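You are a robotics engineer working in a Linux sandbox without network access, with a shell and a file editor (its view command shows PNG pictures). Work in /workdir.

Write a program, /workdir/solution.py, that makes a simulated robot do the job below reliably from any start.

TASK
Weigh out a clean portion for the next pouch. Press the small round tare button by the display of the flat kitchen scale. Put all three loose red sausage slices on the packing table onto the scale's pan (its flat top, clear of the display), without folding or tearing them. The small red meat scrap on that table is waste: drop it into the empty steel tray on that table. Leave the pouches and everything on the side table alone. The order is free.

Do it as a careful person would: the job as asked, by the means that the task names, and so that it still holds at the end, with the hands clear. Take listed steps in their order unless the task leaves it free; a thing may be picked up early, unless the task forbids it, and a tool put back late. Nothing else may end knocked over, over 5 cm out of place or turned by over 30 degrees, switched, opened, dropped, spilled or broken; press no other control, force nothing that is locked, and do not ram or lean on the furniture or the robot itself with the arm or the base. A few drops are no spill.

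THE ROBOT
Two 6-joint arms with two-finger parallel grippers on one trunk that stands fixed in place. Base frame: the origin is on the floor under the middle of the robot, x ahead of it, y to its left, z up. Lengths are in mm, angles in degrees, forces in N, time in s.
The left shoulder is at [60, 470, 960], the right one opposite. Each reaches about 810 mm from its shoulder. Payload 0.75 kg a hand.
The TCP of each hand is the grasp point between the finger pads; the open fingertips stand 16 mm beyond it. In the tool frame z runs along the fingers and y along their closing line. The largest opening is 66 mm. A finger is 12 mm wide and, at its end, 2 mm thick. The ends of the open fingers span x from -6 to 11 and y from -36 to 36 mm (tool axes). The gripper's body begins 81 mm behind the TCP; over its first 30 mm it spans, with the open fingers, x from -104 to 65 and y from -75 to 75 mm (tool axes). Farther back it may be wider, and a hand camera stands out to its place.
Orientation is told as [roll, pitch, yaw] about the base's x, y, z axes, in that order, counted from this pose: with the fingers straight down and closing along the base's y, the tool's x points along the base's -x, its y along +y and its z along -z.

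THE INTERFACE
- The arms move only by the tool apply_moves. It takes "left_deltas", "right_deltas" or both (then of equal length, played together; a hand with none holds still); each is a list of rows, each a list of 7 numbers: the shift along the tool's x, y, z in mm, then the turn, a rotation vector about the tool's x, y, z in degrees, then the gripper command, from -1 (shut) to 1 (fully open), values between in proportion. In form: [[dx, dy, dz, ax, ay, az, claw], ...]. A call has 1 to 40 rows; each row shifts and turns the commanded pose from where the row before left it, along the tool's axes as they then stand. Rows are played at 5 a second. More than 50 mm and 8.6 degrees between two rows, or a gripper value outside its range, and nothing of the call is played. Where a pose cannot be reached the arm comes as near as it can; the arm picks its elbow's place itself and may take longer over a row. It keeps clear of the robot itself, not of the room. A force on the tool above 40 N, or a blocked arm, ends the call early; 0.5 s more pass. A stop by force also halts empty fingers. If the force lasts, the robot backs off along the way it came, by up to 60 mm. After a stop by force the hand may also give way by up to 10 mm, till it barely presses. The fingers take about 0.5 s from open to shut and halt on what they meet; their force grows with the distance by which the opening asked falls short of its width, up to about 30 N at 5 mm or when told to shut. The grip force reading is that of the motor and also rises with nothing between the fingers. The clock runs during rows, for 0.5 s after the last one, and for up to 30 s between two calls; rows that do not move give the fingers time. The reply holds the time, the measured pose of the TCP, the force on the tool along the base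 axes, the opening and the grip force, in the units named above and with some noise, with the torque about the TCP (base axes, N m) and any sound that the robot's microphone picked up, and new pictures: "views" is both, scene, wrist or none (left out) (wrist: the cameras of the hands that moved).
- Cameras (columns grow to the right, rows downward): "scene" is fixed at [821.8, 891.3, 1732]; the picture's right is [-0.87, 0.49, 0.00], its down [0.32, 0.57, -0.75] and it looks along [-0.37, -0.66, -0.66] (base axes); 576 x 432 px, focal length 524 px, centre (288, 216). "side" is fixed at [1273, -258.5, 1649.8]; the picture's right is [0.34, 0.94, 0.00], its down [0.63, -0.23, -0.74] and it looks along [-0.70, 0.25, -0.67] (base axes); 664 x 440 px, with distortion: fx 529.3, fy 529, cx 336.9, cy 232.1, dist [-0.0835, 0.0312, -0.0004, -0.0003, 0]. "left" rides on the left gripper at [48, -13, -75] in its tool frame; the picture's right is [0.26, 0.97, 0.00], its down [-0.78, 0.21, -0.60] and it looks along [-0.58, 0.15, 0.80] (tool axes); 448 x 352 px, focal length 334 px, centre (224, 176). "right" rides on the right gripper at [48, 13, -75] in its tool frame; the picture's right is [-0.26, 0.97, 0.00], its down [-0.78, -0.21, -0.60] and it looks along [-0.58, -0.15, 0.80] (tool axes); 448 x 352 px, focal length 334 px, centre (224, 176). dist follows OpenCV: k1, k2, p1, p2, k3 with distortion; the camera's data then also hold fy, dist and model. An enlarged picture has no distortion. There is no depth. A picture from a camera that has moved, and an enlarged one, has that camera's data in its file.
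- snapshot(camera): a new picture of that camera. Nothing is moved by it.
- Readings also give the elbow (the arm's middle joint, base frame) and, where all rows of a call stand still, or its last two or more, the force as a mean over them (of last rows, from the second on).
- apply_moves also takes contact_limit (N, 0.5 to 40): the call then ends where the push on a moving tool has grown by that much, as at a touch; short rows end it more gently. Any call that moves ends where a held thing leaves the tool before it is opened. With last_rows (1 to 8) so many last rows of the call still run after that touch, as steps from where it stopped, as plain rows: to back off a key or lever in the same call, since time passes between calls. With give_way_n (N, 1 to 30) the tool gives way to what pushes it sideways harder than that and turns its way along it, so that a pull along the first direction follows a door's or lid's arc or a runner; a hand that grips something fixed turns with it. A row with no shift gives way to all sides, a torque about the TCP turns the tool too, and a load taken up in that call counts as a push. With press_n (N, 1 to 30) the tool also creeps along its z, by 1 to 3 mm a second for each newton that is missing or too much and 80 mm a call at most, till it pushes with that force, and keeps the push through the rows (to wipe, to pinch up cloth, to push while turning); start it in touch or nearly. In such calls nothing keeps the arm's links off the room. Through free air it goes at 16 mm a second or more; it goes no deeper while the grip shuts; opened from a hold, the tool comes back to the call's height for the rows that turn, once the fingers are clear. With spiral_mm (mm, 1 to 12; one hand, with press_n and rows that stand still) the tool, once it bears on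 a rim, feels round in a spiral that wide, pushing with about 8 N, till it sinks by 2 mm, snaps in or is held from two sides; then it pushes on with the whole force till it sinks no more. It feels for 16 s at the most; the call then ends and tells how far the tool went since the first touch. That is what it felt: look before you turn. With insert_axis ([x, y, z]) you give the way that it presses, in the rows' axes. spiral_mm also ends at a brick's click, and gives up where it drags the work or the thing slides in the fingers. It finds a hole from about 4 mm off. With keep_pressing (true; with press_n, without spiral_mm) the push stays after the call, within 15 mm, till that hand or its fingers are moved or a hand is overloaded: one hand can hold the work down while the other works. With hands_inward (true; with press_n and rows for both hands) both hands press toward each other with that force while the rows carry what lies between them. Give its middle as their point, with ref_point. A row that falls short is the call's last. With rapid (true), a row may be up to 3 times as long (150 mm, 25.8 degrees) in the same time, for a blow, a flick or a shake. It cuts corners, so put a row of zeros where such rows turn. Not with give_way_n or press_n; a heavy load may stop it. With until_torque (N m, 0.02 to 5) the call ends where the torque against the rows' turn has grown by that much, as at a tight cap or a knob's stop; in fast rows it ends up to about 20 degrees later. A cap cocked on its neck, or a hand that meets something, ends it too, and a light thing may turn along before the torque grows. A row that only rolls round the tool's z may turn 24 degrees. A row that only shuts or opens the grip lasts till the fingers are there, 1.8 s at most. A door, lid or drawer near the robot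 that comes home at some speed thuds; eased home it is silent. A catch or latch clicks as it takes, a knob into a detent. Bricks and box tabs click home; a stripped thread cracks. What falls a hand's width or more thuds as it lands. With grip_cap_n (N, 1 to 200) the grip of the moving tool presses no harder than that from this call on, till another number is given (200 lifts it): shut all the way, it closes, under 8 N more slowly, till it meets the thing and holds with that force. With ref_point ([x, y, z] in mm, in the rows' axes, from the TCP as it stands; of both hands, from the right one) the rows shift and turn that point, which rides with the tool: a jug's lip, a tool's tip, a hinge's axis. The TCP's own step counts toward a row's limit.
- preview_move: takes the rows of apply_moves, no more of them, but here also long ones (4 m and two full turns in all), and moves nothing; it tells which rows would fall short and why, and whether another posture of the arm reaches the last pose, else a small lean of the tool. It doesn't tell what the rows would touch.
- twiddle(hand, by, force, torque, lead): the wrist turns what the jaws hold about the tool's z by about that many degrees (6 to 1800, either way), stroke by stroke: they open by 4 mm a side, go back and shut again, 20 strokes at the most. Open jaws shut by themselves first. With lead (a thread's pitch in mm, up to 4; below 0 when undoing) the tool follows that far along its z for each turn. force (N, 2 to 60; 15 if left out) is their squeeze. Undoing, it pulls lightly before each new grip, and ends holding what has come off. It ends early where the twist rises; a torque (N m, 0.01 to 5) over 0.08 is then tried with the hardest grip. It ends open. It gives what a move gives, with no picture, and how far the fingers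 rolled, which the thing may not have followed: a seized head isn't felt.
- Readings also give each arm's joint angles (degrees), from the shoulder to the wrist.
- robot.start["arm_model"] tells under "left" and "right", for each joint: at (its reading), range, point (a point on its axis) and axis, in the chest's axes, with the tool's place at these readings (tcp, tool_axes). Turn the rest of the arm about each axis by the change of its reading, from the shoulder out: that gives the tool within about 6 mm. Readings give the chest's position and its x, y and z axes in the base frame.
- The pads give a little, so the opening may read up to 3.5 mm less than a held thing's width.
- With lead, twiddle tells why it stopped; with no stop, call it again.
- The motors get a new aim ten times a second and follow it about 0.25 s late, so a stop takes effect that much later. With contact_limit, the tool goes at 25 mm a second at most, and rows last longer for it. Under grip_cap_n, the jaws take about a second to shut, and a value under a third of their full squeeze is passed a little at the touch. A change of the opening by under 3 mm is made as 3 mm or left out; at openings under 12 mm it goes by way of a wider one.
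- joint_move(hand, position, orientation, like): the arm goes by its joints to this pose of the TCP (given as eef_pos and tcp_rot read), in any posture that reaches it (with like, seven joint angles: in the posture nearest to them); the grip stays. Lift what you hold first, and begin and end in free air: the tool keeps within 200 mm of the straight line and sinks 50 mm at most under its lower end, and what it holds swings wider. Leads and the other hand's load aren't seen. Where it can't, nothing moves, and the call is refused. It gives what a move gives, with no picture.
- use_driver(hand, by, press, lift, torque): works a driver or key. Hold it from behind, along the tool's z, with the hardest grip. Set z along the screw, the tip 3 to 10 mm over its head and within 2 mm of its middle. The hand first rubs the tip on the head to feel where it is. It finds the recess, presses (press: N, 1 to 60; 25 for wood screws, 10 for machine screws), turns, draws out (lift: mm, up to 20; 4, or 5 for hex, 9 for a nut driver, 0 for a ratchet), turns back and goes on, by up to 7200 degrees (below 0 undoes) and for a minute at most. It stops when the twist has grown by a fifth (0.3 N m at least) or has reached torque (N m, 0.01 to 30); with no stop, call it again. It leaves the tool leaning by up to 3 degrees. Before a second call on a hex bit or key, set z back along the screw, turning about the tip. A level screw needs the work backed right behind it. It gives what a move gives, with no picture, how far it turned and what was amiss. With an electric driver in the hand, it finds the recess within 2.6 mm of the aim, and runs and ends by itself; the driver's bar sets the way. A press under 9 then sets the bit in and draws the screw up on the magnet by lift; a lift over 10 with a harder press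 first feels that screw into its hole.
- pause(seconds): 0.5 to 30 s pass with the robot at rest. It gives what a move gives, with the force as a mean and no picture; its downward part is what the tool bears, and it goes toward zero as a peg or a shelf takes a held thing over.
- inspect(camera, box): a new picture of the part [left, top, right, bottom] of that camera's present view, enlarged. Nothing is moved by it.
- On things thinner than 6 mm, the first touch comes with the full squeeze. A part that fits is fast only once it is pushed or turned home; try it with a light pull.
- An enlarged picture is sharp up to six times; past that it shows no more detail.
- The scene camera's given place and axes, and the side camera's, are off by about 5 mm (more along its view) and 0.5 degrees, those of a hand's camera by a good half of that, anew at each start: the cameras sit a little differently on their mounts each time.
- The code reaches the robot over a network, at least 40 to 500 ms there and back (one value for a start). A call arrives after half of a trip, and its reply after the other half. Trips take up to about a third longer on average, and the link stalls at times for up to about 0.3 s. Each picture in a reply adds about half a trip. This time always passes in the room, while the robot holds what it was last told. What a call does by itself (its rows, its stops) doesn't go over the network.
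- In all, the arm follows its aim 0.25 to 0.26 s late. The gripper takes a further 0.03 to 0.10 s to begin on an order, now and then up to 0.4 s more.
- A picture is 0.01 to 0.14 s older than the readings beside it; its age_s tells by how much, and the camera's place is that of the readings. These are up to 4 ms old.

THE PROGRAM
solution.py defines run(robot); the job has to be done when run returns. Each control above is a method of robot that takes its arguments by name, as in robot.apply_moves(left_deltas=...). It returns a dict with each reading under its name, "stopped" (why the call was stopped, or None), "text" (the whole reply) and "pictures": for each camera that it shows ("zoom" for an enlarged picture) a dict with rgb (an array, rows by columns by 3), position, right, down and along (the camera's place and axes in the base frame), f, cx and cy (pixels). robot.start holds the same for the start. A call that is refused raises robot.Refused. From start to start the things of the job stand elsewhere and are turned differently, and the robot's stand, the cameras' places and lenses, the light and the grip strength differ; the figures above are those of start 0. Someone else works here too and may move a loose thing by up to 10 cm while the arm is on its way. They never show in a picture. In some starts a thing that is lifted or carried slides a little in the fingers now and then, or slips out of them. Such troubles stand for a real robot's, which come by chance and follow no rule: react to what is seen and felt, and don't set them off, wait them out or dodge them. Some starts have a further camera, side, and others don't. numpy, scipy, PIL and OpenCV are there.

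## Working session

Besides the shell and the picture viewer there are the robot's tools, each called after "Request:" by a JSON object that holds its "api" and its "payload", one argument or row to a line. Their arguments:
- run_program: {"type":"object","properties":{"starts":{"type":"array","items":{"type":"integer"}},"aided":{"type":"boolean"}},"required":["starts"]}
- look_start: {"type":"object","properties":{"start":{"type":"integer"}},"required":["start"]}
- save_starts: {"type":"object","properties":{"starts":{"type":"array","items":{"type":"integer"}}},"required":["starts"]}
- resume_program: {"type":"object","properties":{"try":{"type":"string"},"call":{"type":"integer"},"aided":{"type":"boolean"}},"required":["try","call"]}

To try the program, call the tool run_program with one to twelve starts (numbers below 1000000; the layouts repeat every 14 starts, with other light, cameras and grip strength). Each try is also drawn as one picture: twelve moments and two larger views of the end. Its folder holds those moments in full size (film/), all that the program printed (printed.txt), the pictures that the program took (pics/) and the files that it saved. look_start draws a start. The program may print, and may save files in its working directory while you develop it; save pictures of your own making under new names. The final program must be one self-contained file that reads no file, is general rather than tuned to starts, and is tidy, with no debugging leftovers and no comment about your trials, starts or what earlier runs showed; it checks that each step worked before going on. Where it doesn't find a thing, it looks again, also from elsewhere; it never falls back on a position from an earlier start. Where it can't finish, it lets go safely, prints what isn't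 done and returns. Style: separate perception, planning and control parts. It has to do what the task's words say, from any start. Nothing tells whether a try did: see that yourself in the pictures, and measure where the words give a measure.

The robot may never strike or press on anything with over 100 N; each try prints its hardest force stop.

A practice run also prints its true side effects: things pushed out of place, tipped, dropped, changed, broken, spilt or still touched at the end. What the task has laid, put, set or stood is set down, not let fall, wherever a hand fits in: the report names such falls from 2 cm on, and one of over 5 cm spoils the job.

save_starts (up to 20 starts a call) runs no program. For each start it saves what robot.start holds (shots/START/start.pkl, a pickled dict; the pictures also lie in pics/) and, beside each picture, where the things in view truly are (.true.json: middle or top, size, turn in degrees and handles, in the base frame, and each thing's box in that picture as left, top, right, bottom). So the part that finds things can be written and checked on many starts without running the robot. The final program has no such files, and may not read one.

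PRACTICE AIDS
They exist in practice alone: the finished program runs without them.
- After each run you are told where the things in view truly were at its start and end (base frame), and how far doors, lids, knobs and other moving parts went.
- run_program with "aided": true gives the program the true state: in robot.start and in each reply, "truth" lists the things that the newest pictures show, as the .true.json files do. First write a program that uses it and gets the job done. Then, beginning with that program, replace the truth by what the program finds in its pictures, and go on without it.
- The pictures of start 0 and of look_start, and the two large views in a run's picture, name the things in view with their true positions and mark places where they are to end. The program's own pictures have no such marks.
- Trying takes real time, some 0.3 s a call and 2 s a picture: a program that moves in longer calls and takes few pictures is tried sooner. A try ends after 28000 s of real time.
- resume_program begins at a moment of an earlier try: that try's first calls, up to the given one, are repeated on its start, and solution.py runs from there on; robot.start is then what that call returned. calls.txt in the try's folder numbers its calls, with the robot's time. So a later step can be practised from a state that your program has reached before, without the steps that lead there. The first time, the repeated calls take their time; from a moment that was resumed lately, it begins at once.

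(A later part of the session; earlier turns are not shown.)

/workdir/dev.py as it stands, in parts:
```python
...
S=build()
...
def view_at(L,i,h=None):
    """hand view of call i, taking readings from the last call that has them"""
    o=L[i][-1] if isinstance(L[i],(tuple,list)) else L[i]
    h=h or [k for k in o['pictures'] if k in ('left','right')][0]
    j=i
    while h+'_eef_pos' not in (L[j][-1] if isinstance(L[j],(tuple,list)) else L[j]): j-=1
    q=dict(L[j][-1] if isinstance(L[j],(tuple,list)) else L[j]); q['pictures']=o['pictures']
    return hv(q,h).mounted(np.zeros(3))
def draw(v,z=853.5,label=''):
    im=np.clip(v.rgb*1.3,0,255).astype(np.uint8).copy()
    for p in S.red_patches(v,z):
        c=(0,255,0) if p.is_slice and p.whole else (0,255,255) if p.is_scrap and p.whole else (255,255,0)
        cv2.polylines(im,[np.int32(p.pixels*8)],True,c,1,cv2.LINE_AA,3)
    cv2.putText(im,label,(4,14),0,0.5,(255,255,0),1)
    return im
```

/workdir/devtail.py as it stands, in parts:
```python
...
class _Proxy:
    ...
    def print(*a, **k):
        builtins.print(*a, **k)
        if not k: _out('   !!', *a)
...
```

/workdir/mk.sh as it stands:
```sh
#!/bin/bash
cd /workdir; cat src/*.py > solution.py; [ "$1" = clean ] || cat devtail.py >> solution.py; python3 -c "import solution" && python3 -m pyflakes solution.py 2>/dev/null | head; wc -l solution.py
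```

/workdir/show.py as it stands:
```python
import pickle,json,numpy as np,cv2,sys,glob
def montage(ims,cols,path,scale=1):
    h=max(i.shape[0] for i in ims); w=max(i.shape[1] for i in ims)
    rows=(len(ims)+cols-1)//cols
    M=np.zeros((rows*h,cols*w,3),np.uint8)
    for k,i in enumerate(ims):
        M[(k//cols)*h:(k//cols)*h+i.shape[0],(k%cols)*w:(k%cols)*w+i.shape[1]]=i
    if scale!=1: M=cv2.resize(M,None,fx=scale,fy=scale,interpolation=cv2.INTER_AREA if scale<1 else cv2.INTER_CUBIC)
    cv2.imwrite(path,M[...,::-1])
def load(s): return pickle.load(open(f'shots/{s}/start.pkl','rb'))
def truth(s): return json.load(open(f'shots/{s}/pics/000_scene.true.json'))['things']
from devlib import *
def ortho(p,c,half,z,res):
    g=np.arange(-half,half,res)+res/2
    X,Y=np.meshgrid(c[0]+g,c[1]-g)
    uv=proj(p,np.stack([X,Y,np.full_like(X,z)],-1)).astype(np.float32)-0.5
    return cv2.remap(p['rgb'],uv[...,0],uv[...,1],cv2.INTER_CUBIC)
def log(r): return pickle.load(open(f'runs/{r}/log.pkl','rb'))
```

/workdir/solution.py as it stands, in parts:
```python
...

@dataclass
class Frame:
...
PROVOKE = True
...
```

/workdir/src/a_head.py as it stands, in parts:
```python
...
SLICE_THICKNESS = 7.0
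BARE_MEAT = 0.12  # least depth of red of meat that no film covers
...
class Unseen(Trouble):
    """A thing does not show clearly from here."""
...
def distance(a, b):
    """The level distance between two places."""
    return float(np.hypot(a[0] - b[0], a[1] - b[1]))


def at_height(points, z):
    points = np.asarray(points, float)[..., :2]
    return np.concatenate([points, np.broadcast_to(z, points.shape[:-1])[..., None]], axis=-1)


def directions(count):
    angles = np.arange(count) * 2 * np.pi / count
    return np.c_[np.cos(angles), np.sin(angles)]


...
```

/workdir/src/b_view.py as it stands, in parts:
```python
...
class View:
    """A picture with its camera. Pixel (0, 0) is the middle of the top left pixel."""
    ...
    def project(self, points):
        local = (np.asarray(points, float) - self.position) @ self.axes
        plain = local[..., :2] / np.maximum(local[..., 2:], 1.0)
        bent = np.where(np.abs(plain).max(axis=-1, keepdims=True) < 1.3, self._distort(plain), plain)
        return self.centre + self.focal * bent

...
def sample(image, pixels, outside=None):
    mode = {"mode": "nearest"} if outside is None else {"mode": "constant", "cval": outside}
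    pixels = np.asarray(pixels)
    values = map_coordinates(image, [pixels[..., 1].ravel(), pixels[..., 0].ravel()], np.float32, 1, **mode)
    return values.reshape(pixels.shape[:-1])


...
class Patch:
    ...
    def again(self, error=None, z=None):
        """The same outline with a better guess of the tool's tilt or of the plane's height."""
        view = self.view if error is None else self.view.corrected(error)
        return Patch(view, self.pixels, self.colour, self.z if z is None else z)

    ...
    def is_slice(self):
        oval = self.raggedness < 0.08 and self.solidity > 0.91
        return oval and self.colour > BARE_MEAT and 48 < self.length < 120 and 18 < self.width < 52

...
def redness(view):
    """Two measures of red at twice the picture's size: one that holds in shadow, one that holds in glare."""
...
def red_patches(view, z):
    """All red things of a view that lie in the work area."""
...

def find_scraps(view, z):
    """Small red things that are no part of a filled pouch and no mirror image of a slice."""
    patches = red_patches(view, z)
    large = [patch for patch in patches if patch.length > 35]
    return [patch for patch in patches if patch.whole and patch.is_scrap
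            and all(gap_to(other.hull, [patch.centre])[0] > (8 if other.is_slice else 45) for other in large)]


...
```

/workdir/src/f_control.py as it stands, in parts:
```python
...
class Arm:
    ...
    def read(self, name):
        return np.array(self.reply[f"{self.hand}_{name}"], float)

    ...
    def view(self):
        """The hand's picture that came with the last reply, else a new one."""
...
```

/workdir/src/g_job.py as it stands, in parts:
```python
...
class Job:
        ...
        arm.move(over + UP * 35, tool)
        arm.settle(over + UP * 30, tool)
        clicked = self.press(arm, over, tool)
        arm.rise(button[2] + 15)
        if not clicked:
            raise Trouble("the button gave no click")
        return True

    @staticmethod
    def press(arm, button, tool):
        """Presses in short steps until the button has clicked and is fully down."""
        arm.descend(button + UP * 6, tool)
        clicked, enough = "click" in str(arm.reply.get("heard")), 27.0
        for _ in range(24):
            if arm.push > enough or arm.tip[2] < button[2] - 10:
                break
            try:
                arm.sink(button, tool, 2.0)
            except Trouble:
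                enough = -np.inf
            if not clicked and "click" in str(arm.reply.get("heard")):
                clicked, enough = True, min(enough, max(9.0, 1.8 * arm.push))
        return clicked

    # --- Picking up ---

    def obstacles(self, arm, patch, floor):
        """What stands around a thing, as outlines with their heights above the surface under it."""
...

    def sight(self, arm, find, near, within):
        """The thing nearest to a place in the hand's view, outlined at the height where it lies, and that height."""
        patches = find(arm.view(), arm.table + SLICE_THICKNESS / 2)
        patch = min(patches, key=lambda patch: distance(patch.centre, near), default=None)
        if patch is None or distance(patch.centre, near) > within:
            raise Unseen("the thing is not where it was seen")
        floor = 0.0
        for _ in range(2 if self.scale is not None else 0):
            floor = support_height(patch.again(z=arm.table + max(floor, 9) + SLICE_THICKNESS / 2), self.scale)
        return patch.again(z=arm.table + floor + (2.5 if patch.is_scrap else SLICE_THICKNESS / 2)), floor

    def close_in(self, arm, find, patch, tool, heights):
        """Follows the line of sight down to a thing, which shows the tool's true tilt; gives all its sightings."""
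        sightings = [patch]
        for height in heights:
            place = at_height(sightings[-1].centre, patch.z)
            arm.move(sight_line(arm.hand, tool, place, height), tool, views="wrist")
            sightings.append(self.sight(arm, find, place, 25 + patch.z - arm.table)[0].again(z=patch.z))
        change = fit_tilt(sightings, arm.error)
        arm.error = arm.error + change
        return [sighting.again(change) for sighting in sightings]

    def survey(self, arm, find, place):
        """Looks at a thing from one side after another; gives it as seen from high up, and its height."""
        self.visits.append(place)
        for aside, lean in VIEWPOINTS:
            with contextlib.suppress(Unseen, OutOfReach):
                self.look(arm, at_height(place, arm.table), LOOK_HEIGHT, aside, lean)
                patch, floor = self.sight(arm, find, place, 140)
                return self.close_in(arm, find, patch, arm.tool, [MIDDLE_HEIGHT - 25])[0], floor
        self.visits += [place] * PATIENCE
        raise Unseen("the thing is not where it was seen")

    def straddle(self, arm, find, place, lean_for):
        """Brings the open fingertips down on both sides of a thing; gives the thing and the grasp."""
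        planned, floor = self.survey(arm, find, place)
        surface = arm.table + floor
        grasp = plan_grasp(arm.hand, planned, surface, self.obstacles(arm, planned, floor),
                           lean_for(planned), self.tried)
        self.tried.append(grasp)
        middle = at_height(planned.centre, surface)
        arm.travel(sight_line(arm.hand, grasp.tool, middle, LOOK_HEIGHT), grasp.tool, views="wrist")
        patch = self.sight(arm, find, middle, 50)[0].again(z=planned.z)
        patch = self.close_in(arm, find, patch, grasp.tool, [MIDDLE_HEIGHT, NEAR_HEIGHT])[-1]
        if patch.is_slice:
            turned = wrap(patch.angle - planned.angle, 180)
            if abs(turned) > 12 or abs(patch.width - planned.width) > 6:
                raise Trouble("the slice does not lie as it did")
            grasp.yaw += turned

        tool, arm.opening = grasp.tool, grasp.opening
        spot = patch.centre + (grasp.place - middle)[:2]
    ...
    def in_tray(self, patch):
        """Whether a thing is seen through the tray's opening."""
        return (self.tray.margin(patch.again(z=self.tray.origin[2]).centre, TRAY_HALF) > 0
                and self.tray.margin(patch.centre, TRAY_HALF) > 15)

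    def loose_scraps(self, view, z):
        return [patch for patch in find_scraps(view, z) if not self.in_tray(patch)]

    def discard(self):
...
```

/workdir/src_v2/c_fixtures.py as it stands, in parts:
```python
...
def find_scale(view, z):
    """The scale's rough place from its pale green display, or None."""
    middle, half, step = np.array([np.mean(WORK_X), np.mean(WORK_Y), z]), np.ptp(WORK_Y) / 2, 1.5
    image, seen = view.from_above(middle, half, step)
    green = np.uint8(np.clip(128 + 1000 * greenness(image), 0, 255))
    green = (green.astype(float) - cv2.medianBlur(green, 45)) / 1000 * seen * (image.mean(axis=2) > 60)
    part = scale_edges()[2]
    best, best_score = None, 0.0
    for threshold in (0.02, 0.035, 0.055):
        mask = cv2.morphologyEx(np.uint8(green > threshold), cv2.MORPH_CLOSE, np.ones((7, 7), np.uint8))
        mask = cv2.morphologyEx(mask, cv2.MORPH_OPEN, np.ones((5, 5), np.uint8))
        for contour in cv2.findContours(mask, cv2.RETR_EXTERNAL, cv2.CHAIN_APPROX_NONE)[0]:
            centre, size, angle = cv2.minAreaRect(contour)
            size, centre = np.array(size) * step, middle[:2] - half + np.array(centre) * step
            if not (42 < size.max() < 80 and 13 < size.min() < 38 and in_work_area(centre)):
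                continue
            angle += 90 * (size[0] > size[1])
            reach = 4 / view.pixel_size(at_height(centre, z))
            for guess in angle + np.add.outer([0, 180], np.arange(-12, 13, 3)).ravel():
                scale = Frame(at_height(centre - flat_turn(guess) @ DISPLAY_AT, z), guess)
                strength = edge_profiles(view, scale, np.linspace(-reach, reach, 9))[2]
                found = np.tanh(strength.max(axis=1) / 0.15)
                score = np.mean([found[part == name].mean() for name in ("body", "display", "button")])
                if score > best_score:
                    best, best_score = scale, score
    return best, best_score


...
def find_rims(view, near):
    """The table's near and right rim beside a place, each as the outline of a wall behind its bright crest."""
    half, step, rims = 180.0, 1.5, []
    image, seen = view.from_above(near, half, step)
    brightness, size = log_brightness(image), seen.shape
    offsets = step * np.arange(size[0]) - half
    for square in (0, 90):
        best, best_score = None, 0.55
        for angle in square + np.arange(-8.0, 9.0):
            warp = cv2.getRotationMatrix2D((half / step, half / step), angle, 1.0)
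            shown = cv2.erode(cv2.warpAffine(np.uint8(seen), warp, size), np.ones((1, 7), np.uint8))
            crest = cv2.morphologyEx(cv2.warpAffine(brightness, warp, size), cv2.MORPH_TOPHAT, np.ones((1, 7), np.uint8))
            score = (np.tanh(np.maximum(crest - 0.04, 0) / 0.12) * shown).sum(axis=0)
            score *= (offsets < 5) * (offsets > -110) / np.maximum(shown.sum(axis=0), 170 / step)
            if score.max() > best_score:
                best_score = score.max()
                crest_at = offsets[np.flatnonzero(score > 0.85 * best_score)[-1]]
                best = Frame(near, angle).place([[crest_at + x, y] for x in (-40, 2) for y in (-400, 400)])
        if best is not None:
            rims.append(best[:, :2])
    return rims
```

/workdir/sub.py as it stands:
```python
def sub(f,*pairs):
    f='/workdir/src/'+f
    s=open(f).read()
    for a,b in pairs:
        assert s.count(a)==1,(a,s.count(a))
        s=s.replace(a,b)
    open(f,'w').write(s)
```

```bash
cd /workdir && rm -rf src_v3 && cp -r src src_v3 && cat > /tmp/ed.py <<'EOF'
import sys; sys.path.insert(0,'/workdir')
from sub import sub
sub('b_view.py',
('48 < self.length < 120','48 < self.length < 126'),
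('''def find_scraps(view, z):
    """Small red things that are no part of a filled pouch and no mirror image of a slice."""
    patches = red_patches(view, z)
    large = [patch for patch in patches if patch.length > 35]
    return [patch for patch in patches if patch.whole and patch.is_scrap
''','''def red_around(patch):
    """The share of a small thing's surroundings that is reddish too."""
    rings = patch.centre + np.multiply.outer([18.0, 26.0, 34.0], directions(32))
    pixels = patch.view.project(at_height(rings, patch.z))
    return np.mean(sample(redness(patch.view)[0], 2 * pixels + 0.5, outside=0) > 0.035)


def find_scraps(view, z):
    """Small red things that are no part of a filled pouch and no mirror image of a slice."""
    patches = red_patches(view, z)
    large = [patch for patch in patches if patch.length > 35]
    return [patch for patch in patches if patch.whole and patch.is_scrap and red_around(patch) < 0.22
'''))
sub('c_fixtures.py',
('''    """The scale's rough place from its pale green display, or None."""''',
 '''    """The scale's rough place, told by its pale green display, and a score up to 1."""'''),
('''    offsets = step * np.arange(size[0]) - half
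''','''    offsets, across = step * np.arange(size[0]) - half, np.ones((1, 7), np.uint8)
'''),
('''cv2.warpAffine(np.uint8(seen), warp, size), np.ones((1, 7), np.uint8))''','''cv2.warpAffine(np.uint8(seen), warp, size), across)'''),
('''cv2.MORPH_TOPHAT, np.ones((1, 7), np.uint8))''','''cv2.MORPH_TOPHAT, across)'''))
sub('g_job.py',
('''    def sight(self, arm, find, near, within):
        """The thing nearest to a place in the hand's view, outlined at the height where it lies, and that height."""
        patches = find(arm.view(), arm.table + SLICE_THICKNESS / 2)
        patch = min(patches, key=lambda patch: distance(patch.centre, near), default=None)
        if patch is None or distance(patch.centre, near) > within:
            raise Unseen("the thing is not where it was seen")
        floor = 0.0
''','''    @staticmethod
    def sight(arm, find, near, within):
        """The thing nearest to a place in the hand's view, outlined at that place's height."""
        patch = min(find(arm.view(), near[2]), key=lambda patch: distance(patch.centre, near), default=None)
        if patch is None or distance(patch.centre, near) > within:
            raise Unseen("the thing is not where it was seen")
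        return patch

    def on_support(self, arm, patch):
        """A thing outlined at the height where it lies, and the height of its support above the table."""
        floor = 0.0
'''),
('''            sightings.append(self.sight(arm, find, place, 25 + patch.z - arm.table)[0].again(z=patch.z))
''','''            sightings.append(self.sight(arm, find, place, 30))
'''),
('''        """Looks at a thing from one side after another; gives it as seen from high up, and its height."""
        self.visits.append(place)
''','''        """Looks at a thing from one side after another; gives it as seen from high up, and its support."""
        self.visits.append(place)
        near = at_height(place, arm.table + SLICE_THICKNESS / 2)
'''),
('''                patch, floor = self.sight(arm, find, place, 140)
''','''                patch, floor = self.on_support(arm, self.sight(arm, find, near, 140))
'''),
('''        patch = self.sight(arm, find, middle, 50)[0].again(z=planned.z)
''','''        patch = self.sight(arm, find, at_height(middle, planned.z), 50)
'''),
('''        return [patch for patch in find_scraps(view, z) if not self.in_tray(patch)]
''','''        """The scraps outside the tray. From near, their colour tells them from bits of meat under film."""
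        palest = 0.9 * BARE_MEAT if isinstance(view, HandView) else 0.0
        return [patch for patch in find_scraps(view, z) if patch.colour > palest and not self.in_tray(patch)]
'''))
EOF
python3 /tmp/ed.py && sed -i 's/^Job.sight = .*/Job.sight = staticmethod(_trace(Job.sight, "sight"))/' devtail.py && ./mk.sh && cat dev.py | head -60; awk 'length>120{print FILENAME": "FNR": "length}' src/*.py
```

```text
1488 solution.py
import sys,glob,os,types
from show import *
np.set_printoptions(suppress=True,precision=1,linewidth=200)
def build():
    src=''.join(open(f).read() for f in sorted(glob.glob('/workdir/src/*.py')))
    m=types.ModuleType('S'); sys.modules['S']=m; exec(compile(src,'S','exec'),m.__dict__); return m
S=build()
def hv(o,h): return S.HandView(o['pictures'][h],np.array(o[h+'_eef_pos']),rmat(o[h+'_tcp_rot']),o[h+'_gripper_width'])
R10=[f'010_start{s}' for s in (1,2,5,6,7,10,12,22)]
def ent(r,i):
    e=log(r)[i]; return e[-1] if isinstance(e,(tuple,list)) else e
def view_at(L,i,h=None):
    """hand view of call i, taking readings from the last call that has them"""
    o=L[i][-1] if isinstance(L[i],(tuple,list)) else L[i]
    h=h or [k for k in o['pictures'] if k in ('left','right')][0]
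    j=i
    while h+'_eef_pos' not in (L[j][-1] if isinstance(L[j],(tuple,list)) else L[j]): j-=1
    q=dict(L[j][-1] if isinstance(L[j],(tuple,list)) else L[j]); q['pictures']=o['pictures']
    return hv(q,h).mounted(np.zeros(3))
def draw(v,z=853.5,label=''):
    im=np.clip(v.rgb*1.3,0,255).astype(np.uint8).copy()
    for p in S.red_patches(v,z):
        c=(0,255,0) if p.is_slice and p.whole else (0,255,255) if p.is_scrap and p.whole else (255,255,0)
        cv2.polylines(im,[np.int32(p.pixels*8)],True,c,1,cv2.LINE_AA,3)
    cv2.putText(im,label,(4,14),0,0.5,(255,255,0),1)
    return im
```

```bash
cd /workdir && cat > t_sc.py <<'EOF'
from dev import *
def build_dir(d):
    src=''.join(open(f).read() for f in sorted(glob.glob(d+'/*.py')))
    m=types.ModuleType('S0'); sys.modules['S0']=m; exec(compile(src,'S0','exec'),m.__dict__); return m
S0=build_dir('/workdir/src_v3')
import collections; C=collections.Counter()
for r in sys.argv[1:]:
    r=r.replace('runs/',''); L=log(r)
    for i,e in enumerate(L):
        o=e[-1]
        for h in o.get('pictures',{}):
            if i==0 and h in('left','right'): continue
            v=view_at(L,i,h) if h in('left','right') else S.View(o['pictures'][h])
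            if h in('left','right') and v.tcp[2]<880: continue
            a=S0.find_scraps(v,852.5)
            for p in a:
                ra=S.red_around(p); hand=h in('left','right')
                keep=ra<0.22 and (p.colour>0.108 or not hand)
                true=p.centre[1]<-120
                C[(hand,true,keep)]+=1
                if true!=keep: print(r,i,h,e[0][:20],p.centre,'col',round(p.colour,3),'ring',round(ra,2),'true' if true else 'FALSE kept')
print(C)
EOF
time python3 t_sc.py runs/019_start* runs/016_start*
```

```text
019_start41 90 left move<close_in<stradd [453.3 210.8] col 0.111 ring 0.19 FALSE kept
019_start46 230 left move<travel<straddle [ 357.5 -215.9] col 0.098 ring 0.0 true
019_start56 231 left move<travel<straddle [ 493.5 -176.7] col 0.107 ring 0.0 true
016_start34 267 left view<slope_of_held<l [491.7 272.9] col 0.27 ring 0.0 FALSE kept
016_start35 164 left move<move<close_in<s [331.1 -72.5] col 0.118 ring 0.0 FALSE kept
016_start38 311 left move<move<close_in<s [447.7 356.1] col 0.112 ring 0.12 FALSE kept
016_start38 316 left move<move<close_in<s [452.3 352.7] col 0.109 ring 0.11 FALSE kept
016_start38 323 left view<centre_over<str [455.2 349.7] col 0.112 ring 0.11 FALSE kept
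016_start42 196 left move<move<travel<str [ 495.7 -180. ] col 0.104 ring 0.0 true
016_start42 238 left move<move<close_in<s [ 482.2 -153.7] col 0.086 ring 0.0 true
016_start42 271 left move<move<travel<str [ 495.3 -179. ] col 0.103 ring 0.0 true
016_start42 330 left move<move<travel<str [ 485.4 -148.1] col 0.086 ring 0.0 true
016_start42 367 left move<move<travel<str [ 495.7 -180.2] col 0.105 ring 0.0 true
016_start45 200 left move<move<travel<str [ 428.  -254.5] col 0.107 ring 0.0 true
Counter({(True, np.True_, np.True_): 135, (False, np.True_, True): 132, (True, np.False_, False): 14, (True, np.True_, False): 8, (True, np.False_, np.True_): 6, (False, np.False_, np.False_): 3})
real	0m36.871s
user	0m37.607s
sys	0m2.333s
```

```bash
cd /workdir && cat > t_sc2.py <<'EOF'
from dev import *
def build_dir(d):
    src=''.join(open(f).read() for f in sorted(glob.glob(d+'/*.py')))
    m=types.ModuleType('S0'); sys.modules['S0']=m; exec(compile(src,'S0','exec'),m.__dict__); return m
S0=build_dir('/workdir/src_v3')
ims=[]
for r in sys.argv[1:]:
    r=r.replace('runs/',''); L=log(r)
    for i,e in enumerate(L):
        o=e[-1]
        for h in o.get('pictures',{}):
            if i==0 or h not in('left','right'): continue
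            v=view_at(L,i,h)
            if v.tcp[2]<880: continue
            for p in S0.find_scraps(v,852.5):
                ra=S.red_around(p); true=p.centre[1]<-120
                if not true or p.colour<0.108:
                    print(len(ims),r,i,e[0][:30],p.centre,'col',round(p.colour,3),'ring',round(ra,2),round(p.length),round(p.width),true)
                    im=draw(v,852.5,f'{len(ims)} {p.colour:.2f} {ra:.2f} {true}')
                    cv2.circle(im,tuple(int(x) for x in p.pixels.mean(0)),25,(255,0,255),1)
                    ims.append(im)
montage(ims,6,'v/a.png',0.7)
EOF
time python3 t_sc2.py runs/019_start* runs/016_start*
```

```text
0 019_start40 79 move<close_in<survey [446.6 184.3] col 0.107 ring 0.18 17 6 False
1 019_start40 82 move<travel<straddle [454.2 191.2] col 0.094 ring 0.18 16 8 False
2 019_start40 83 move<close_in<straddle [452.7 185.4] col 0.09 ring 0.17 20 7 False
3 019_start40 293 move<travel<look [690.1 531.6] col 0.095 ring 0.0 22 13 False
4 019_start41 87 move<close_in<survey [441.9 211. ] col 0.095 ring 0.2 17 5 False
5 019_start41 90 move<close_in<straddle [453.3 210.8] col 0.111 ring 0.19 27 8 False
6 019_start46 230 move<travel<straddle [ 357.5 -215.9] col 0.098 ring 0.0 25 9 True
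7 019_start56 182 move<close_in<survey [457.7 253.7] col 0.086 ring 0.12 12 5 False
8 019_start56 186 move<close_in<straddle [463.7 253.4] col 0.096 ring 0.12 14 7 False
9 019_start56 187 move<close_in<straddle [462.7 254.7] col 0.098 ring 0.09 22 7 False
10 019_start56 231 move<travel<straddle [ 493.5 -176.7] col 0.107 ring 0.0 24 8 True
11 019_start56 334 move<close_in<straddle [386.1 -32.8] col 0.085 ring 0.04 12 11 False
12 016_start34 267 view<slope_of_held<lay_on_pan< [491.7 272.9] col 0.27 ring 0.0 20 11 False
13 016_start35 164 move<move<close_in<straddle [331.1 -72.5] col 0.118 ring 0.0 22 11 False
14 016_start36 478 move<move<close_in<survey [443.4 292.2] col 0.102 ring 0.25 26 4 False
15 016_start37 207 move<move<travel<straddle [ 336.7 -114.3] col 0.093 ring 0.0 25 8 False
16 016_start37 208 move<move<close_in<straddle [ 335.7 -105.6] col 0.107 ring 0.0 26 8 False
17 016_start38 311 move<move<close_in<survey [447.7 356.1] col 0.112 ring 0.12 9 4 False
18 016_start38 316 move<move<close_in<straddle [452.3 352.7] col 0.109 ring 0.11 9 5 False
19 016_start38 323 view<centre_over<straddle<weig [455.2 349.7] col 0.112 ring 0.11 12 4 False
20 016_start39 401 move<move<close_in<survey [514.3 -33.1] col 0.1 ring 0.0 27 16 False
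21 016_start42 196 move<move<travel<straddle [ 495.7 -180. ] col 0.104 ring 0.0 23 9 True
22 016_start42 238 move<move<close_in<straddle [ 482.2 -153.7] col 0.086 ring 0.0 26 8 True
23 016_start42 271 move<move<travel<straddle [ 495.3 -179. ] col 0.103 ring 0.0 26 10 True
24 016_start42 330 move<move<travel<straddle [ 485.4 -148.1] col 0.086 ring 0.0 25 9 True
25 016_start42 367 move<move<travel<straddle [ 495.7 -180.2] col 0.105 ring 0.0 25 9 True
26 016_start42 469 move<move<close_in<straddle [450.6 232.5] col 0.087 ring 0.27 27 4 False
27 016_start45 200 move<move<travel<straddle [ 428.  -254.5] col 0.107 ring 0.0 23 13 True
real	0m29.350s
user	0m30.129s
sys	0m1.585s
```

View /workdir/v/a.png

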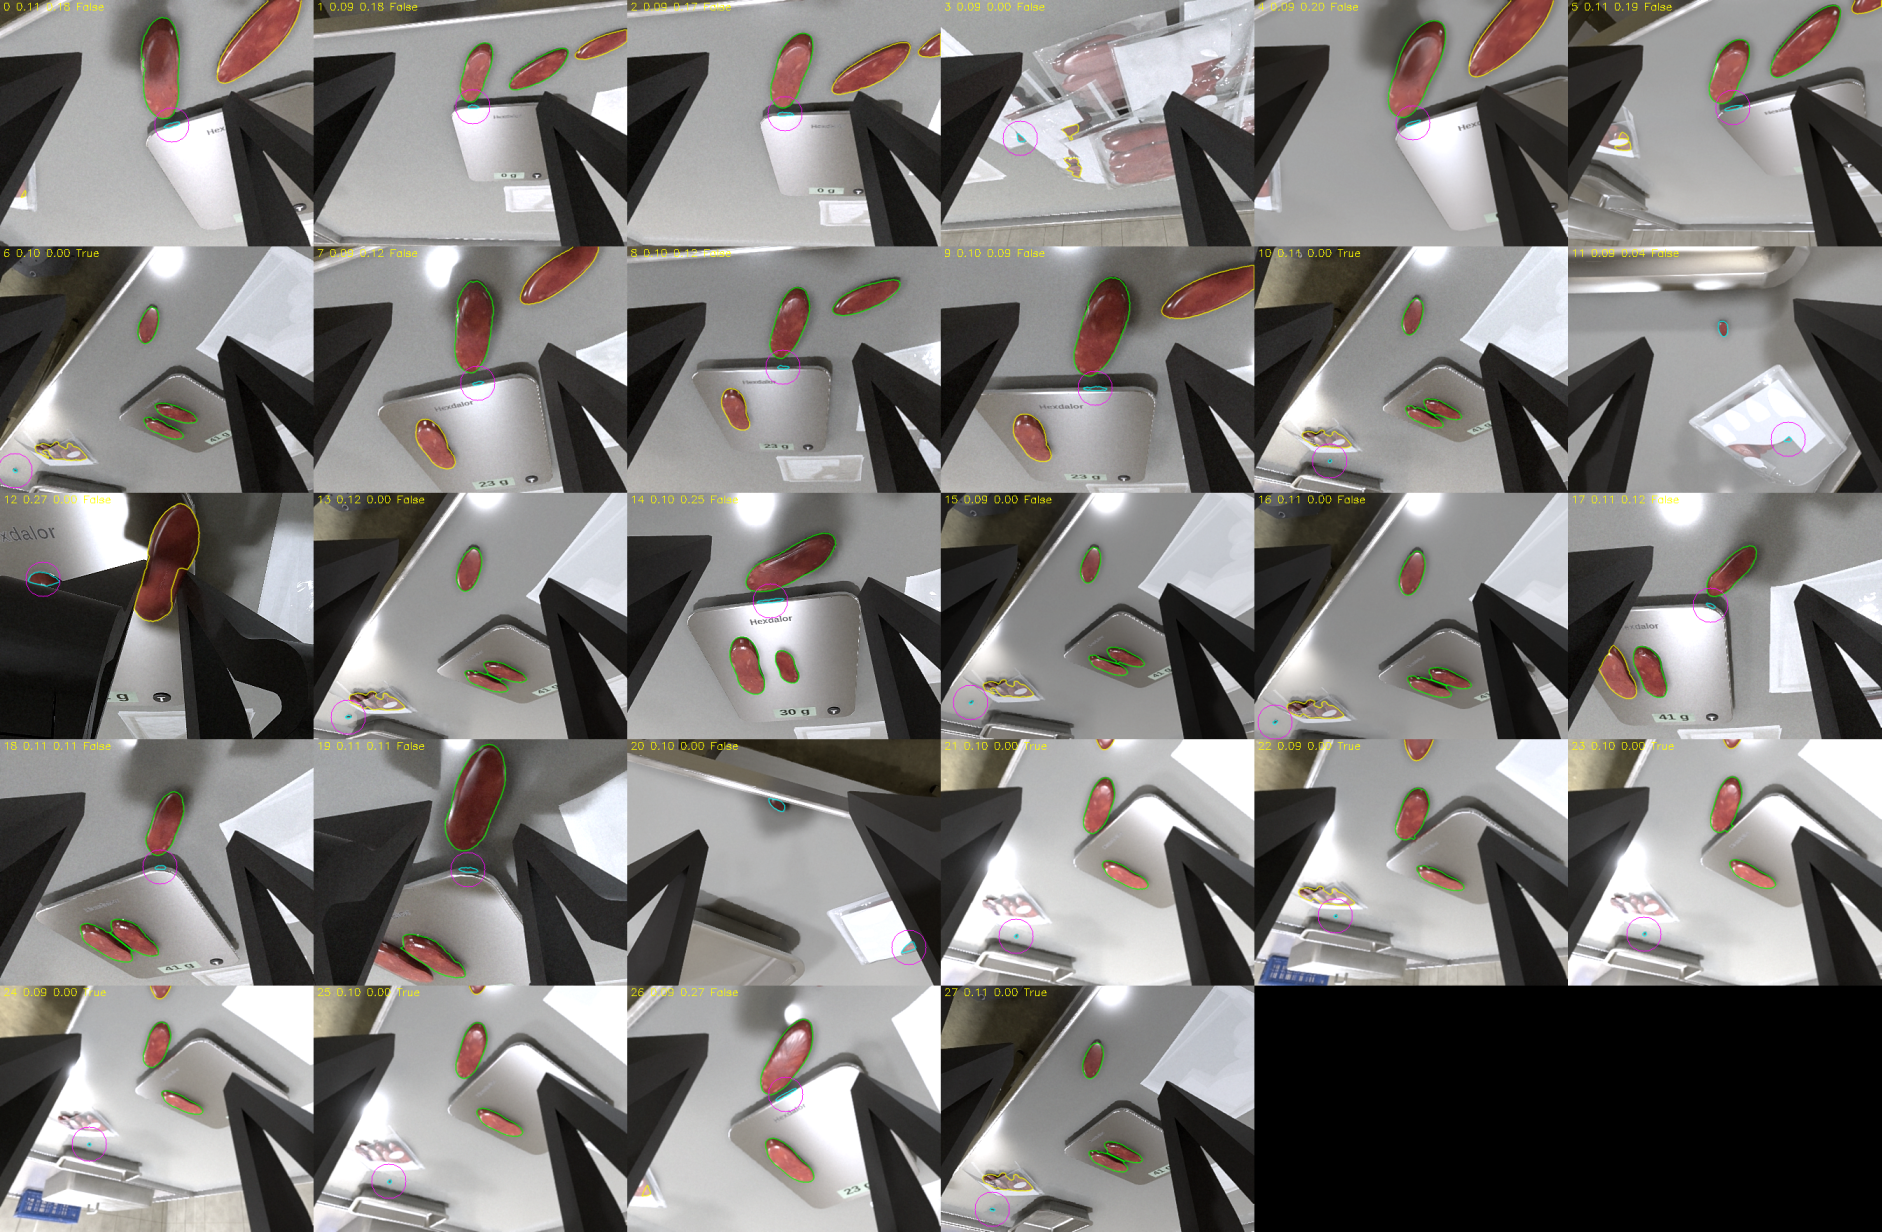

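```bash
cd /workdir && ./mk.sh clean && (python3 -m pycodestyle --max-line-length=120 solution.py || true; python3 -m pyflakes solution.py || true) 2>&1 | head -30; python3 - <<'EOF'
import re,ast
s=open('/workdir/solution.py').read()
t=ast.parse(s)
names=[]
for n in t.body:
    if isinstance(n,(ast.FunctionDef,ast.ClassDef)): names.append(n.name)
    if isinstance(n,ast.ClassDef): names+= [m.name for m in n.body if isinstance(m,ast.FunctionDef)]
    if isinstance(n,ast.Assign):
        for tg in n.targets: names+=[x.id for x in ast.walk(tg) if isinstance(x,ast.Name)]
    if isinstance(n,(ast.Import,ast.ImportFrom)): names+=[(a.asname or a.name) for a in n.names]
for n in names:
    if len(re.findall(r'\b'+n+r'\b',s))<2: print('unused',n)
L=s.split('\n')
for i,l in enumerate(L):
    if (l.startswith('def ') or l.startswith('class ') or l.startswith('@dataclass') or (l.startswith('# ---') and not L[i-1].startswith('#'))) and not L[i-1].startswith('@'):
        k=0
        while L[i-1-k]=='': k+=1
        if k!=2 and not L[i-1-k].startswith('# ---'): print('blank',i+1,k,l)
    if len(l)>120: print('long',i+1)
    if l!=l.rstrip(): print('ws',i+1)
print(repr(s[-50:]))
EOF
```

```text
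1413 solution.py
python3.13: No module named pycodestyle
python3.13: No module named pyflakes
blank 989 4 # ------------------------------------------------------------------------------------------------
'ed, three slices on the pan, scrap in the tray.")\n'
```

```bash
cd /workdir && head -c 60 src/g_job.py | cat -A | head -5; tail -c 120 src/f_control.py | cat -A; sed -i '1,2{/^$/d}' src/g_job.py; ./mk.sh clean; sed -n 980,995p solution.py; grep -c "PROVOKE\|pickle" solution.py; ls runs | tail -3
```

```text
$
$
# --------------------------------------------------------n(rotation * part), speed=12.0)$
$
$
def tip_offset(tool):$
    return tool @ TIP - UP * TIP_HALF_WIDTH * abs(tool[2, 0])$
$
$
1411 solution.py
            self.move(at_height(start + part * (tip - start), tip[2]), start_tool @ turn(rotation * part), speed=12.0)


def tip_offset(tool):
    return tool @ TIP - UP * TIP_HALF_WIDTH * abs(tool[2, 0])


# ------------------------------------------------------------------------------------------------
# The job
# ------------------------------------------------------------------------------------------------

class Job:
    def __init__(self, robot):
        self.robot = robot
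        self.arms = {hand: Arm(robot, hand) for hand in SHOULDER}
        self.cameras = [name for name in robot.start["pictures"] if name not in SHOULDER]
0
019_start47
019_start53
019_start56
```

Request:
{"api": "run_program", "payload": {
  "starts": [98,99,100,101,102,103,104],
  "aided": false
}}

```text
start 98: the program ran to its end; ended at 338 s after 257 calls; force stops 0; side effects: none; picture: runs/020_start98/film.png
truly, at the start (base frame, mm): kitchen scale tare button middle [631.0, 285.0, 869.0], slid to -0.0 (shut 0.0, open 2.0); loose sausage slice middle [388.0, 190.0, 855.0]; kitchen scale pan top [527.0, 230.0, 868.0], turned 90.0 degrees; loose sausage slice middle [389.0, 270.0, 854.0]; loose sausage slice middle [360.0, 340.0, 853.0]; sausage scrap middle [492.0, -213.0, 852.0], turned -76.0 degrees; steel tray middle [586.0, -343.0, 870.0], turned 6.0 degrees; slice of the part-filled pouch middle [400.0, -111.0, 861.0]; slice of the part-filled pouch middle [407.0, -104.0, 854.0]; slice of the part-filled pouch middle [426.0, -96.0, 862.0]; part-filled pouch middle [418.0, -68.0, 861.0]; slice of the part-filled pouch middle [428.0, -78.0, 854.0]; slice of the part-filled pouch middle [445.0, -75.0, 862.0]; sealed sausage pack middle [595.0, 795.0, 894.0], turned 4.0 degrees; sealed sausage pack middle [598.0, 708.0, 865.0], turned -173.0 degrees; slice of the part-filled pouch middle [451.0, -54.0, 854.0]
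truly, at the end (base frame, mm): kitchen scale tare button middle [631.0, 285.0, 869.0], slid to -0.0 (shut 0.0, open 2.0); loose sausage slice middle [520.0, 191.0, 873.0]; kitchen scale pan top [527.0, 230.0, 868.0], turned 90.0 degrees; loose sausage slice middle [523.0, 235.0, 872.0]; loose sausage slice middle [525.0, 273.0, 871.0]; sausage scrap middle [563.0, -350.0, 857.0], turned -170.0 degrees; steel tray middle [586.0, -343.0, 870.0], turned 6.0 degrees; slice of the part-filled pouch middle [400.0, -111.0, 861.0]; slice of the part-filled pouch middle [426.0, -96.0, 862.0]; part-filled pouch middle [418.0, -68.0, 861.0]; slice of the part-filled pouch middle [428.0, -78.0, 854.0]; slice of the part-filled pouch middle [445.0, -75.0, 862.0]; sealed sausage pack middle [595.0, 795.0, 894.0], turned 4.0 degrees; sealed sausage pack middle [598.0, 708.0, 865.0], turned -173.0 degrees; slice of the part-filled pouch middle [451.0, -54.0, 854.0]; slice of the part-filled pouch middle [462.0, -51.0, 861.0]
truly, parts that move: kitchen scale tare button slides from 0 (shut) to 2 (open) mm: -0 at the start, -0 to 2 on the way, -0 at the end
Done: tared, three slices on the pan, scrap in the tray.

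start 99: the program ran to its end; ended at 274 s after 257 calls; force stops 0; side effects: none; picture: runs/020_start99/film.png
truly, at the start (base frame, mm): kitchen scale tare button middle [631.0, 335.0, 869.0], slid to -0.0 (shut 0.0, open 2.0); loose sausage slice middle [388.0, 240.0, 855.0]; kitchen scale pan top [527.0, 280.0, 868.0], turned 90.0 degrees; loose sausage slice middle [389.0, 320.0, 854.0]; loose sausage slice middle [360.0, 390.0, 853.0]; sausage scrap middle [322.0, -227.0, 852.0], turned -79.0 degrees; steel tray middle [491.0, -261.0, 870.0], turned 180.0 degrees; slice of the part-filled pouch middle [400.0, -61.0, 861.0]; slice of the part-filled pouch middle [426.0, -46.0, 862.0]; part-filled pouch middle [418.0, -18.0, 861.0]; slice of the part-filled pouch middle [428.0, -28.0, 854.0]; slice of the part-filled pouch middle [445.0, -25.0, 862.0]; slice of the part-filled pouch middle [451.0, -5.0, 854.0]; slice of the part-filled pouch middle [462.0, -1.0, 861.0]; top pouch of the fan middle [494.0, 502.0, 852.0]; lower pouch of the fan middle [497.0, 499.0, 850.0]
truly, at the end (base frame, mm): kitchen scale tare button middle [631.0, 334.0, 869.0], slid to -0.0 (shut 0.0, open 2.0); loose sausage slice middle [526.0, 243.0, 873.0]; kitchen scale pan top [527.0, 279.0, 868.0], turned 90.0 degrees; loose sausage slice middle [523.0, 291.0, 872.0]; loose sausage slice middle [521.0, 333.0, 871.0]; sausage scrap middle [453.0, -275.0, 857.0], turned -51.0 degrees; steel tray middle [491.0, -261.0, 870.0], turned 180.0 degrees; slice of the part-filled pouch middle [400.0, -61.0, 861.0]; slice of the part-filled pouch middle [426.0, -46.0, 862.0]; part-filled pouch middle [418.0, -18.0, 861.0]; slice of the part-filled pouch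 middle [428.0, -28.0, 854.0]; slice of the part-filled pouch middle [445.0, -25.0, 862.0]; slice of the part-filled pouch middle [451.0, -5.0, 854.0]; slice of the part-filled pouch middle [462.0, -1.0, 861.0]; top pouch of the fan middle [494.0, 502.0, 852.0]; lower pouch of the fan middle [497.0, 499.0, 850.0]
truly, parts that move: kitchen scale tare button slides from 0 (shut) to 2 (open) mm: -0 at the start, -0 to 2 on the way, -0 at the end
Done: tared, three slices on the pan, scrap in the tray.

start 100: the program ran to its end; ended at 275 s after 245 calls; force stops 0; side effects: none; picture: runs/020_start100/film.png
truly, at the start (base frame, mm): kitchen scale tare button middle [631.0, 335.0, 869.0], slid to -0.0 (shut 0.0, open 2.0); loose sausage slice middle [388.0, 240.0, 855.0]; kitchen scale pan top [527.0, 280.0, 868.0], turned 90.0 degrees; loose sausage slice middle [389.0, 320.0, 854.0]; loose sausage slice middle [360.0, 390.0, 853.0]; sausage scrap middle [324.0, -162.0, 852.0], turned -63.0 degrees; steel tray middle [520.0, -280.0, 870.0], turned -169.0 degrees; slice of the part-filled pouch middle [400.0, -61.0, 861.0]; slice of the part-filled pouch middle [426.0, -46.0, 862.0]; part-filled pouch middle [418.0, -18.0, 861.0]; slice of the part-filled pouch middle [445.0, -25.0, 862.0]; slice of the part-filled pouch middle [462.0, -1.0, 861.0]; sealed sausage pack middle [595.0, 845.0, 894.0], turned 4.0 degrees; sealed sausage pack middle [598.0, 758.0, 865.0], turned -173.0 degrees; top pouch of the fan middle [494.0, 502.0, 852.0]; lower pouch of the fan middle [497.0, 499.0, 850.0]
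truly, at the end (base frame, mm): kitchen scale tare button middle [631.0, 335.0, 869.0], slid to -0.0 (shut 0.0, open 2.0); loose sausage slice middle [521.0, 239.0, 873.0]; kitchen scale pan top [527.0, 280.0, 868.0], turned 90.0 degrees; loose sausage slice middle [522.0, 284.0, 872.0]; loose sausage slice middle [523.0, 326.0, 871.0]; sausage scrap middle [497.0, -296.0, 857.0], turned -47.0 degrees; steel tray middle [520.0, -280.0, 870.0], turned -169.0 degrees; slice of the part-filled pouch middle [400.0, -61.0, 861.0]; slice of the part-filled pouch middle [426.0, -46.0, 862.0]; part-filled pouch middle [418.0, -18.0, 861.0]; slice of the part-filled pouch middle [445.0, -25.0, 862.0]; slice of the part-filled pouch middle [462.0, -1.0, 861.0]; sealed sausage pack middle [595.0, 845.0, 894.0], turned 4.0 degrees; sealed sausage pack middle [598.0, 758.0, 865.0], turned -173.0 degrees; top pouch of the fan middle [494.0, 502.0, 852.0]; sealed sausage pack middle [669.0, 802.0, 950.0], turned -2.0 degrees
truly, parts that move: kitchen scale tare button slides from 0 (shut) to 2 (open) mm: -0 at the start, -0 to 2 on the way, -0 at the end
Done: tared, three slices on the pan, scrap in the tray.

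start 101: the program ran to its end; ended at 263 s after 257 calls; force stops 0; side effects: none; picture: runs/020_start101/film.png
truly, at the start (base frame, mm): kitchen scale tare button middle [631.0, 285.0, 869.0], slid to -0.0 (shut 0.0, open 2.0); loose sausage slice middle [388.0, 190.0, 855.0]; kitchen scale pan top [527.0, 230.0, 868.0], turned 90.0 degrees; loose sausage slice middle [389.0, 270.0, 854.0]; loose sausage slice middle [360.0, 340.0, 853.0]; sausage scrap middle [468.0, -301.0, 852.0], turned -178.0 degrees; steel tray middle [628.0, -223.0, 870.0], turned 94.0 degrees; slice of the part-filled pouch middle [400.0, -111.0, 861.0]; slice of the part-filled pouch middle [407.0, -104.0, 854.0]; part-filled pouch middle [418.0, -68.0, 861.0]; slice of the part-filled pouch middle [426.0, -96.0, 862.0]; slice of the part-filled pouch middle [428.0, -78.0, 854.0]; slice of the part-filled pouch middle [445.0, -75.0, 862.0]; slice of the part-filled pouch middle [451.0, -54.0, 854.0]; slice of the part-filled pouch middle [462.0, -51.0, 861.0]; sealed sausage pack middle [595.0, 795.0, 894.0], turned 4.0 degrees
truly, at the end (base frame, mm): kitchen scale tare button middle [631.0, 285.0, 869.0], slid to -0.0 (shut 0.0, open 2.0); loose sausage slice middle [521.0, 188.0, 873.0]; kitchen scale pan top [527.0, 230.0, 868.0], turned 90.0 degrees; loose sausage slice middle [524.0, 235.0, 872.0]; loose sausage slice middle [525.0, 277.0, 871.0]; sausage scrap middle [630.0, -245.0, 857.0], turned -156.0 degrees; steel tray middle [628.0, -223.0, 870.0], turned 94.0 degrees; slice of the part-filled pouch middle [400.0, -111.0, 861.0]; slice of the part-filled pouch middle [407.0, -104.0, 854.0]; part-filled pouch middle [418.0, -68.0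, 861.0]; slice of the part-filled pouch middle [426.0, -96.0, 862.0]; slice of the part-filled pouch middle [428.0, -78.0, 854.0]; slice of the part-filled pouch middle [445.0, -75.0, 862.0]; slice of the part-filled pouch middle [451.0, -54.0, 854.0]; slice of the part-filled pouch middle [462.0, -51.0, 861.0]; sealed sausage pack middle [595.0, 795.0, 894.0], turned 4.0 degrees
truly, parts that move: kitchen scale tare button slides from 0 (shut) to 2 (open) mm: -0 at the start, -0 to 2 on the way, -0 at the end
Done: tared, three slices on the pan, scrap in the tray.

start 102: the program ran to its end; ended at 280 s after 244 calls; force stops 0; side effects: none; picture: runs/020_start102/film.png
truly, at the start (base frame, mm): kitchen scale tare button middle [631.0, 335.0, 869.0], slid to -0.0 (shut 0.0, open 2.0); loose sausage slice middle [388.0, 240.0, 855.0]; kitchen scale pan top [527.0, 280.0, 868.0], turned 90.0 degrees; loose sausage slice middle [389.0, 320.0, 854.0]; loose sausage slice middle [360.0, 390.0, 853.0]; sausage scrap middle [374.0, -228.0, 852.0], turned -38.0 degrees; steel tray middle [578.0, -247.0, 870.0], turned 10.0 degrees; slice of the part-filled pouch middle [400.0, -61.0, 861.0]; slice of the part-filled pouch middle [426.0, -46.0, 862.0]; part-filled pouch middle [418.0, -18.0, 861.0]; slice of the part-filled pouch middle [428.0, -28.0, 854.0]; slice of the part-filled pouch middle [445.0, -25.0, 862.0]; slice of the part-filled pouch middle [451.0, -5.0, 854.0]; slice of the part-filled pouch middle [462.0, -1.0, 861.0]; sealed sausage pack middle [598.0, 758.0, 865.0], turned -173.0 degrees; sealed sausage pack middle [595.0, 845.0, 894.0], turned 4.0 degrees
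truly, at the end (base frame, mm): kitchen scale tare button middle [631.0, 335.0, 869.0], slid to -0.0 (shut 0.0, open 2.0); loose sausage slice middle [521.0, 242.0, 873.0]; kitchen scale pan top [527.0, 280.0, 868.0], turned 90.0 degrees; loose sausage slice middle [524.0, 291.0, 872.0]; loose sausage slice middle [524.0, 333.0, 871.0]; sausage scrap middle [555.0, -253.0, 857.0], turned 14.0 degrees; steel tray middle [578.0, -247.0, 870.0], turned 10.0 degrees; slice of the part-filled pouch middle [400.0, -61.0, 861.0]; slice of the part-filled pouch middle [426.0, -46.0, 862.0]; part-filled pouch middle [418.0, -18.0, 861.0]; slice of the part-filled pouch middle [428.0, -28.0, 854.0]; slice of the part-filled pouch middle [445.0, -25.0, 862.0]; slice of the part-filled pouch middle [451.0, -5.0, 854.0]; slice of the part-filled pouch middle [462.0, -1.0, 861.0]; sealed sausage pack middle [598.0, 758.0, 865.0], turned -173.0 degrees; sealed sausage pack middle [595.0, 845.0, 894.0], turned 4.0 degrees
truly, parts that move: kitchen scale tare button slides from 0 (shut) to 2 (open) mm: -0 at the start, -0 to 2 on the way, -0 at the end
Done: tared, three slices on the pan, scrap in the tray.

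start 103: the program ran to its end; ended at 312 s after 259 calls; force stops 0; side effects: none; picture: runs/020_start103/film.png
truly, at the start (base frame, mm): kitchen scale tare button middle [631.0, 335.0, 869.0], slid to -0.0 (shut 0.0, open 2.0); loose sausage slice middle [388.0, 240.0, 855.0]; kitchen scale pan top [527.0, 280.0, 868.0], turned 90.0 degrees; loose sausage slice middle [389.0, 320.0, 854.0]; loose sausage slice middle [360.0, 390.0, 853.0]; sausage scrap middle [348.0, -263.0, 852.0], turned -160.0 degrees; steel tray middle [537.0, -242.0, 870.0], turned 15.0 degrees; slice of the part-filled pouch middle [400.0, -61.0, 861.0]; slice of the part-filled pouch middle [426.0, -46.0, 862.0]; part-filled pouch middle [418.0, -18.0, 861.0]; slice of the part-filled pouch middle [428.0, -28.0, 854.0]; slice of the part-filled pouch middle [445.0, -25.0, 862.0]; slice of the part-filled pouch middle [462.0, -1.0, 861.0]; sealed sausage pack middle [598.0, 758.0, 865.0], turned -173.0 degrees; sealed sausage pack middle [595.0, 845.0, 894.0], turned 4.0 degrees; top pouch of the fan middle [494.0, 502.0, 852.0]
truly, at the end (base frame, mm): kitchen scale tare button middle [631.0, 335.0, 869.0], slid to -0.0 (shut 0.0, open 2.0); loose sausage slice middle [518.0, 235.0, 873.0]; kitchen scale pan top [527.0, 280.0, 868.0], turned 90.0 degrees; loose sausage slice middle [526.0, 279.0, 872.0]; loose sausage slice middle [527.0, 321.0, 871.0]; sausage scrap middle [527.0, -262.0, 857.0], turned -155.0 degrees; steel tray middle [537.0, -242.0, 870.0], turned 15.0 degrees; slice of the part-filled pouch middle [400.0, -61.0, 861.0]; slice of the part-filled pouch middle [426.0, -46.0, 862.0]; part-filled pouch middle [418.0, -18.0, 861.0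]; slice of the part-filled pouch middle [428.0, -28.0, 854.0]; slice of the part-filled pouch middle [445.0, -25.0, 862.0]; slice of the part-filled pouch middle [462.0, -1.0, 861.0]; sealed sausage pack middle [598.0, 758.0, 865.0], turned -173.0 degrees; sealed sausage pack middle [595.0, 845.0, 894.0], turned 4.0 degrees; top pouch of the fan middle [494.0, 502.0, 852.0]
truly, parts that move: kitchen scale tare button slides from 0 (shut) to 2 (open) mm: -0 at the start, -0 to 2 on the way, -0 at the end
Done: tared, three slices on the pan, scrap in the tray.

start 104: the program ran to its end; ended at 280 s after 265 calls; force stops 0; side effects: none; picture: runs/020_start104/film.png
truly, at the start (base frame, mm): kitchen scale tare button middle [631.0, 335.0, 869.0], slid to -0.0 (shut 0.0, open 2.0); loose sausage slice middle [388.0, 240.0, 855.0]; kitchen scale pan top [527.0, 280.0, 868.0], turned 90.0 degrees; loose sausage slice middle [389.0, 320.0, 854.0]; loose sausage slice middle [360.0, 390.0, 853.0]; sausage scrap middle [338.0, -146.0, 852.0], turned -163.0 degrees; steel tray middle [654.0, -248.0, 870.0], turned 104.0 degrees; slice of the part-filled pouch middle [400.0, -61.0, 861.0]; slice of the part-filled pouch middle [426.0, -46.0, 862.0]; part-filled pouch middle [418.0, -18.0, 861.0]; slice of the part-filled pouch middle [428.0, -28.0, 854.0]; slice of the part-filled pouch middle [445.0, -25.0, 862.0]; slice of the part-filled pouch middle [451.0, -4.0, 854.0]; slice of the part-filled pouch middle [462.0, -1.0, 861.0]; sealed sausage pack middle [595.0, 845.0, 894.0], turned 4.0 degrees; sealed sausage pack middle [598.0, 758.0, 865.0], turned -173.0 degrees
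truly, at the end (base frame, mm): kitchen scale tare button middle [631.0, 335.0, 869.0], slid to -0.0 (shut 0.0, open 2.0); loose sausage slice middle [519.0, 319.0, 873.0]; kitchen scale pan top [527.0, 280.0, 868.0], turned 90.0 degrees; loose sausage slice middle [523.0, 235.0, 872.0]; loose sausage slice middle [528.0, 273.0, 871.0]; sausage scrap middle [657.0, -271.0, 857.0], turned -152.0 degrees; steel tray middle [654.0, -248.0, 870.0], turned 104.0 degrees; slice of the part-filled pouch middle [400.0, -61.0, 861.0]; slice of the part-filled pouch middle [426.0, -46.0, 862.0]; part-filled pouch middle [418.0, -18.0, 861.0]; slice of the part-filled pouch middle [428.0, -28.0, 854.0]; slice of the part-filled pouch middle [445.0, -25.0, 862.0]; slice of the part-filled pouch middle [451.0, -4.0, 854.0]; slice of the part-filled pouch middle [462.0, -1.0, 861.0]; sealed sausage pack middle [595.0, 845.0, 894.0], turned 4.0 degrees; sealed sausage pack middle [598.0, 758.0, 865.0], turned -173.0 degrees
truly, parts that move: kitchen scale tare button slides from 0 (shut) to 2 (open) mm: -0 at the start, -0 to 2 on the way, -0 at the end
Done: tared, three slices on the pan, scrap in the tray.
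```

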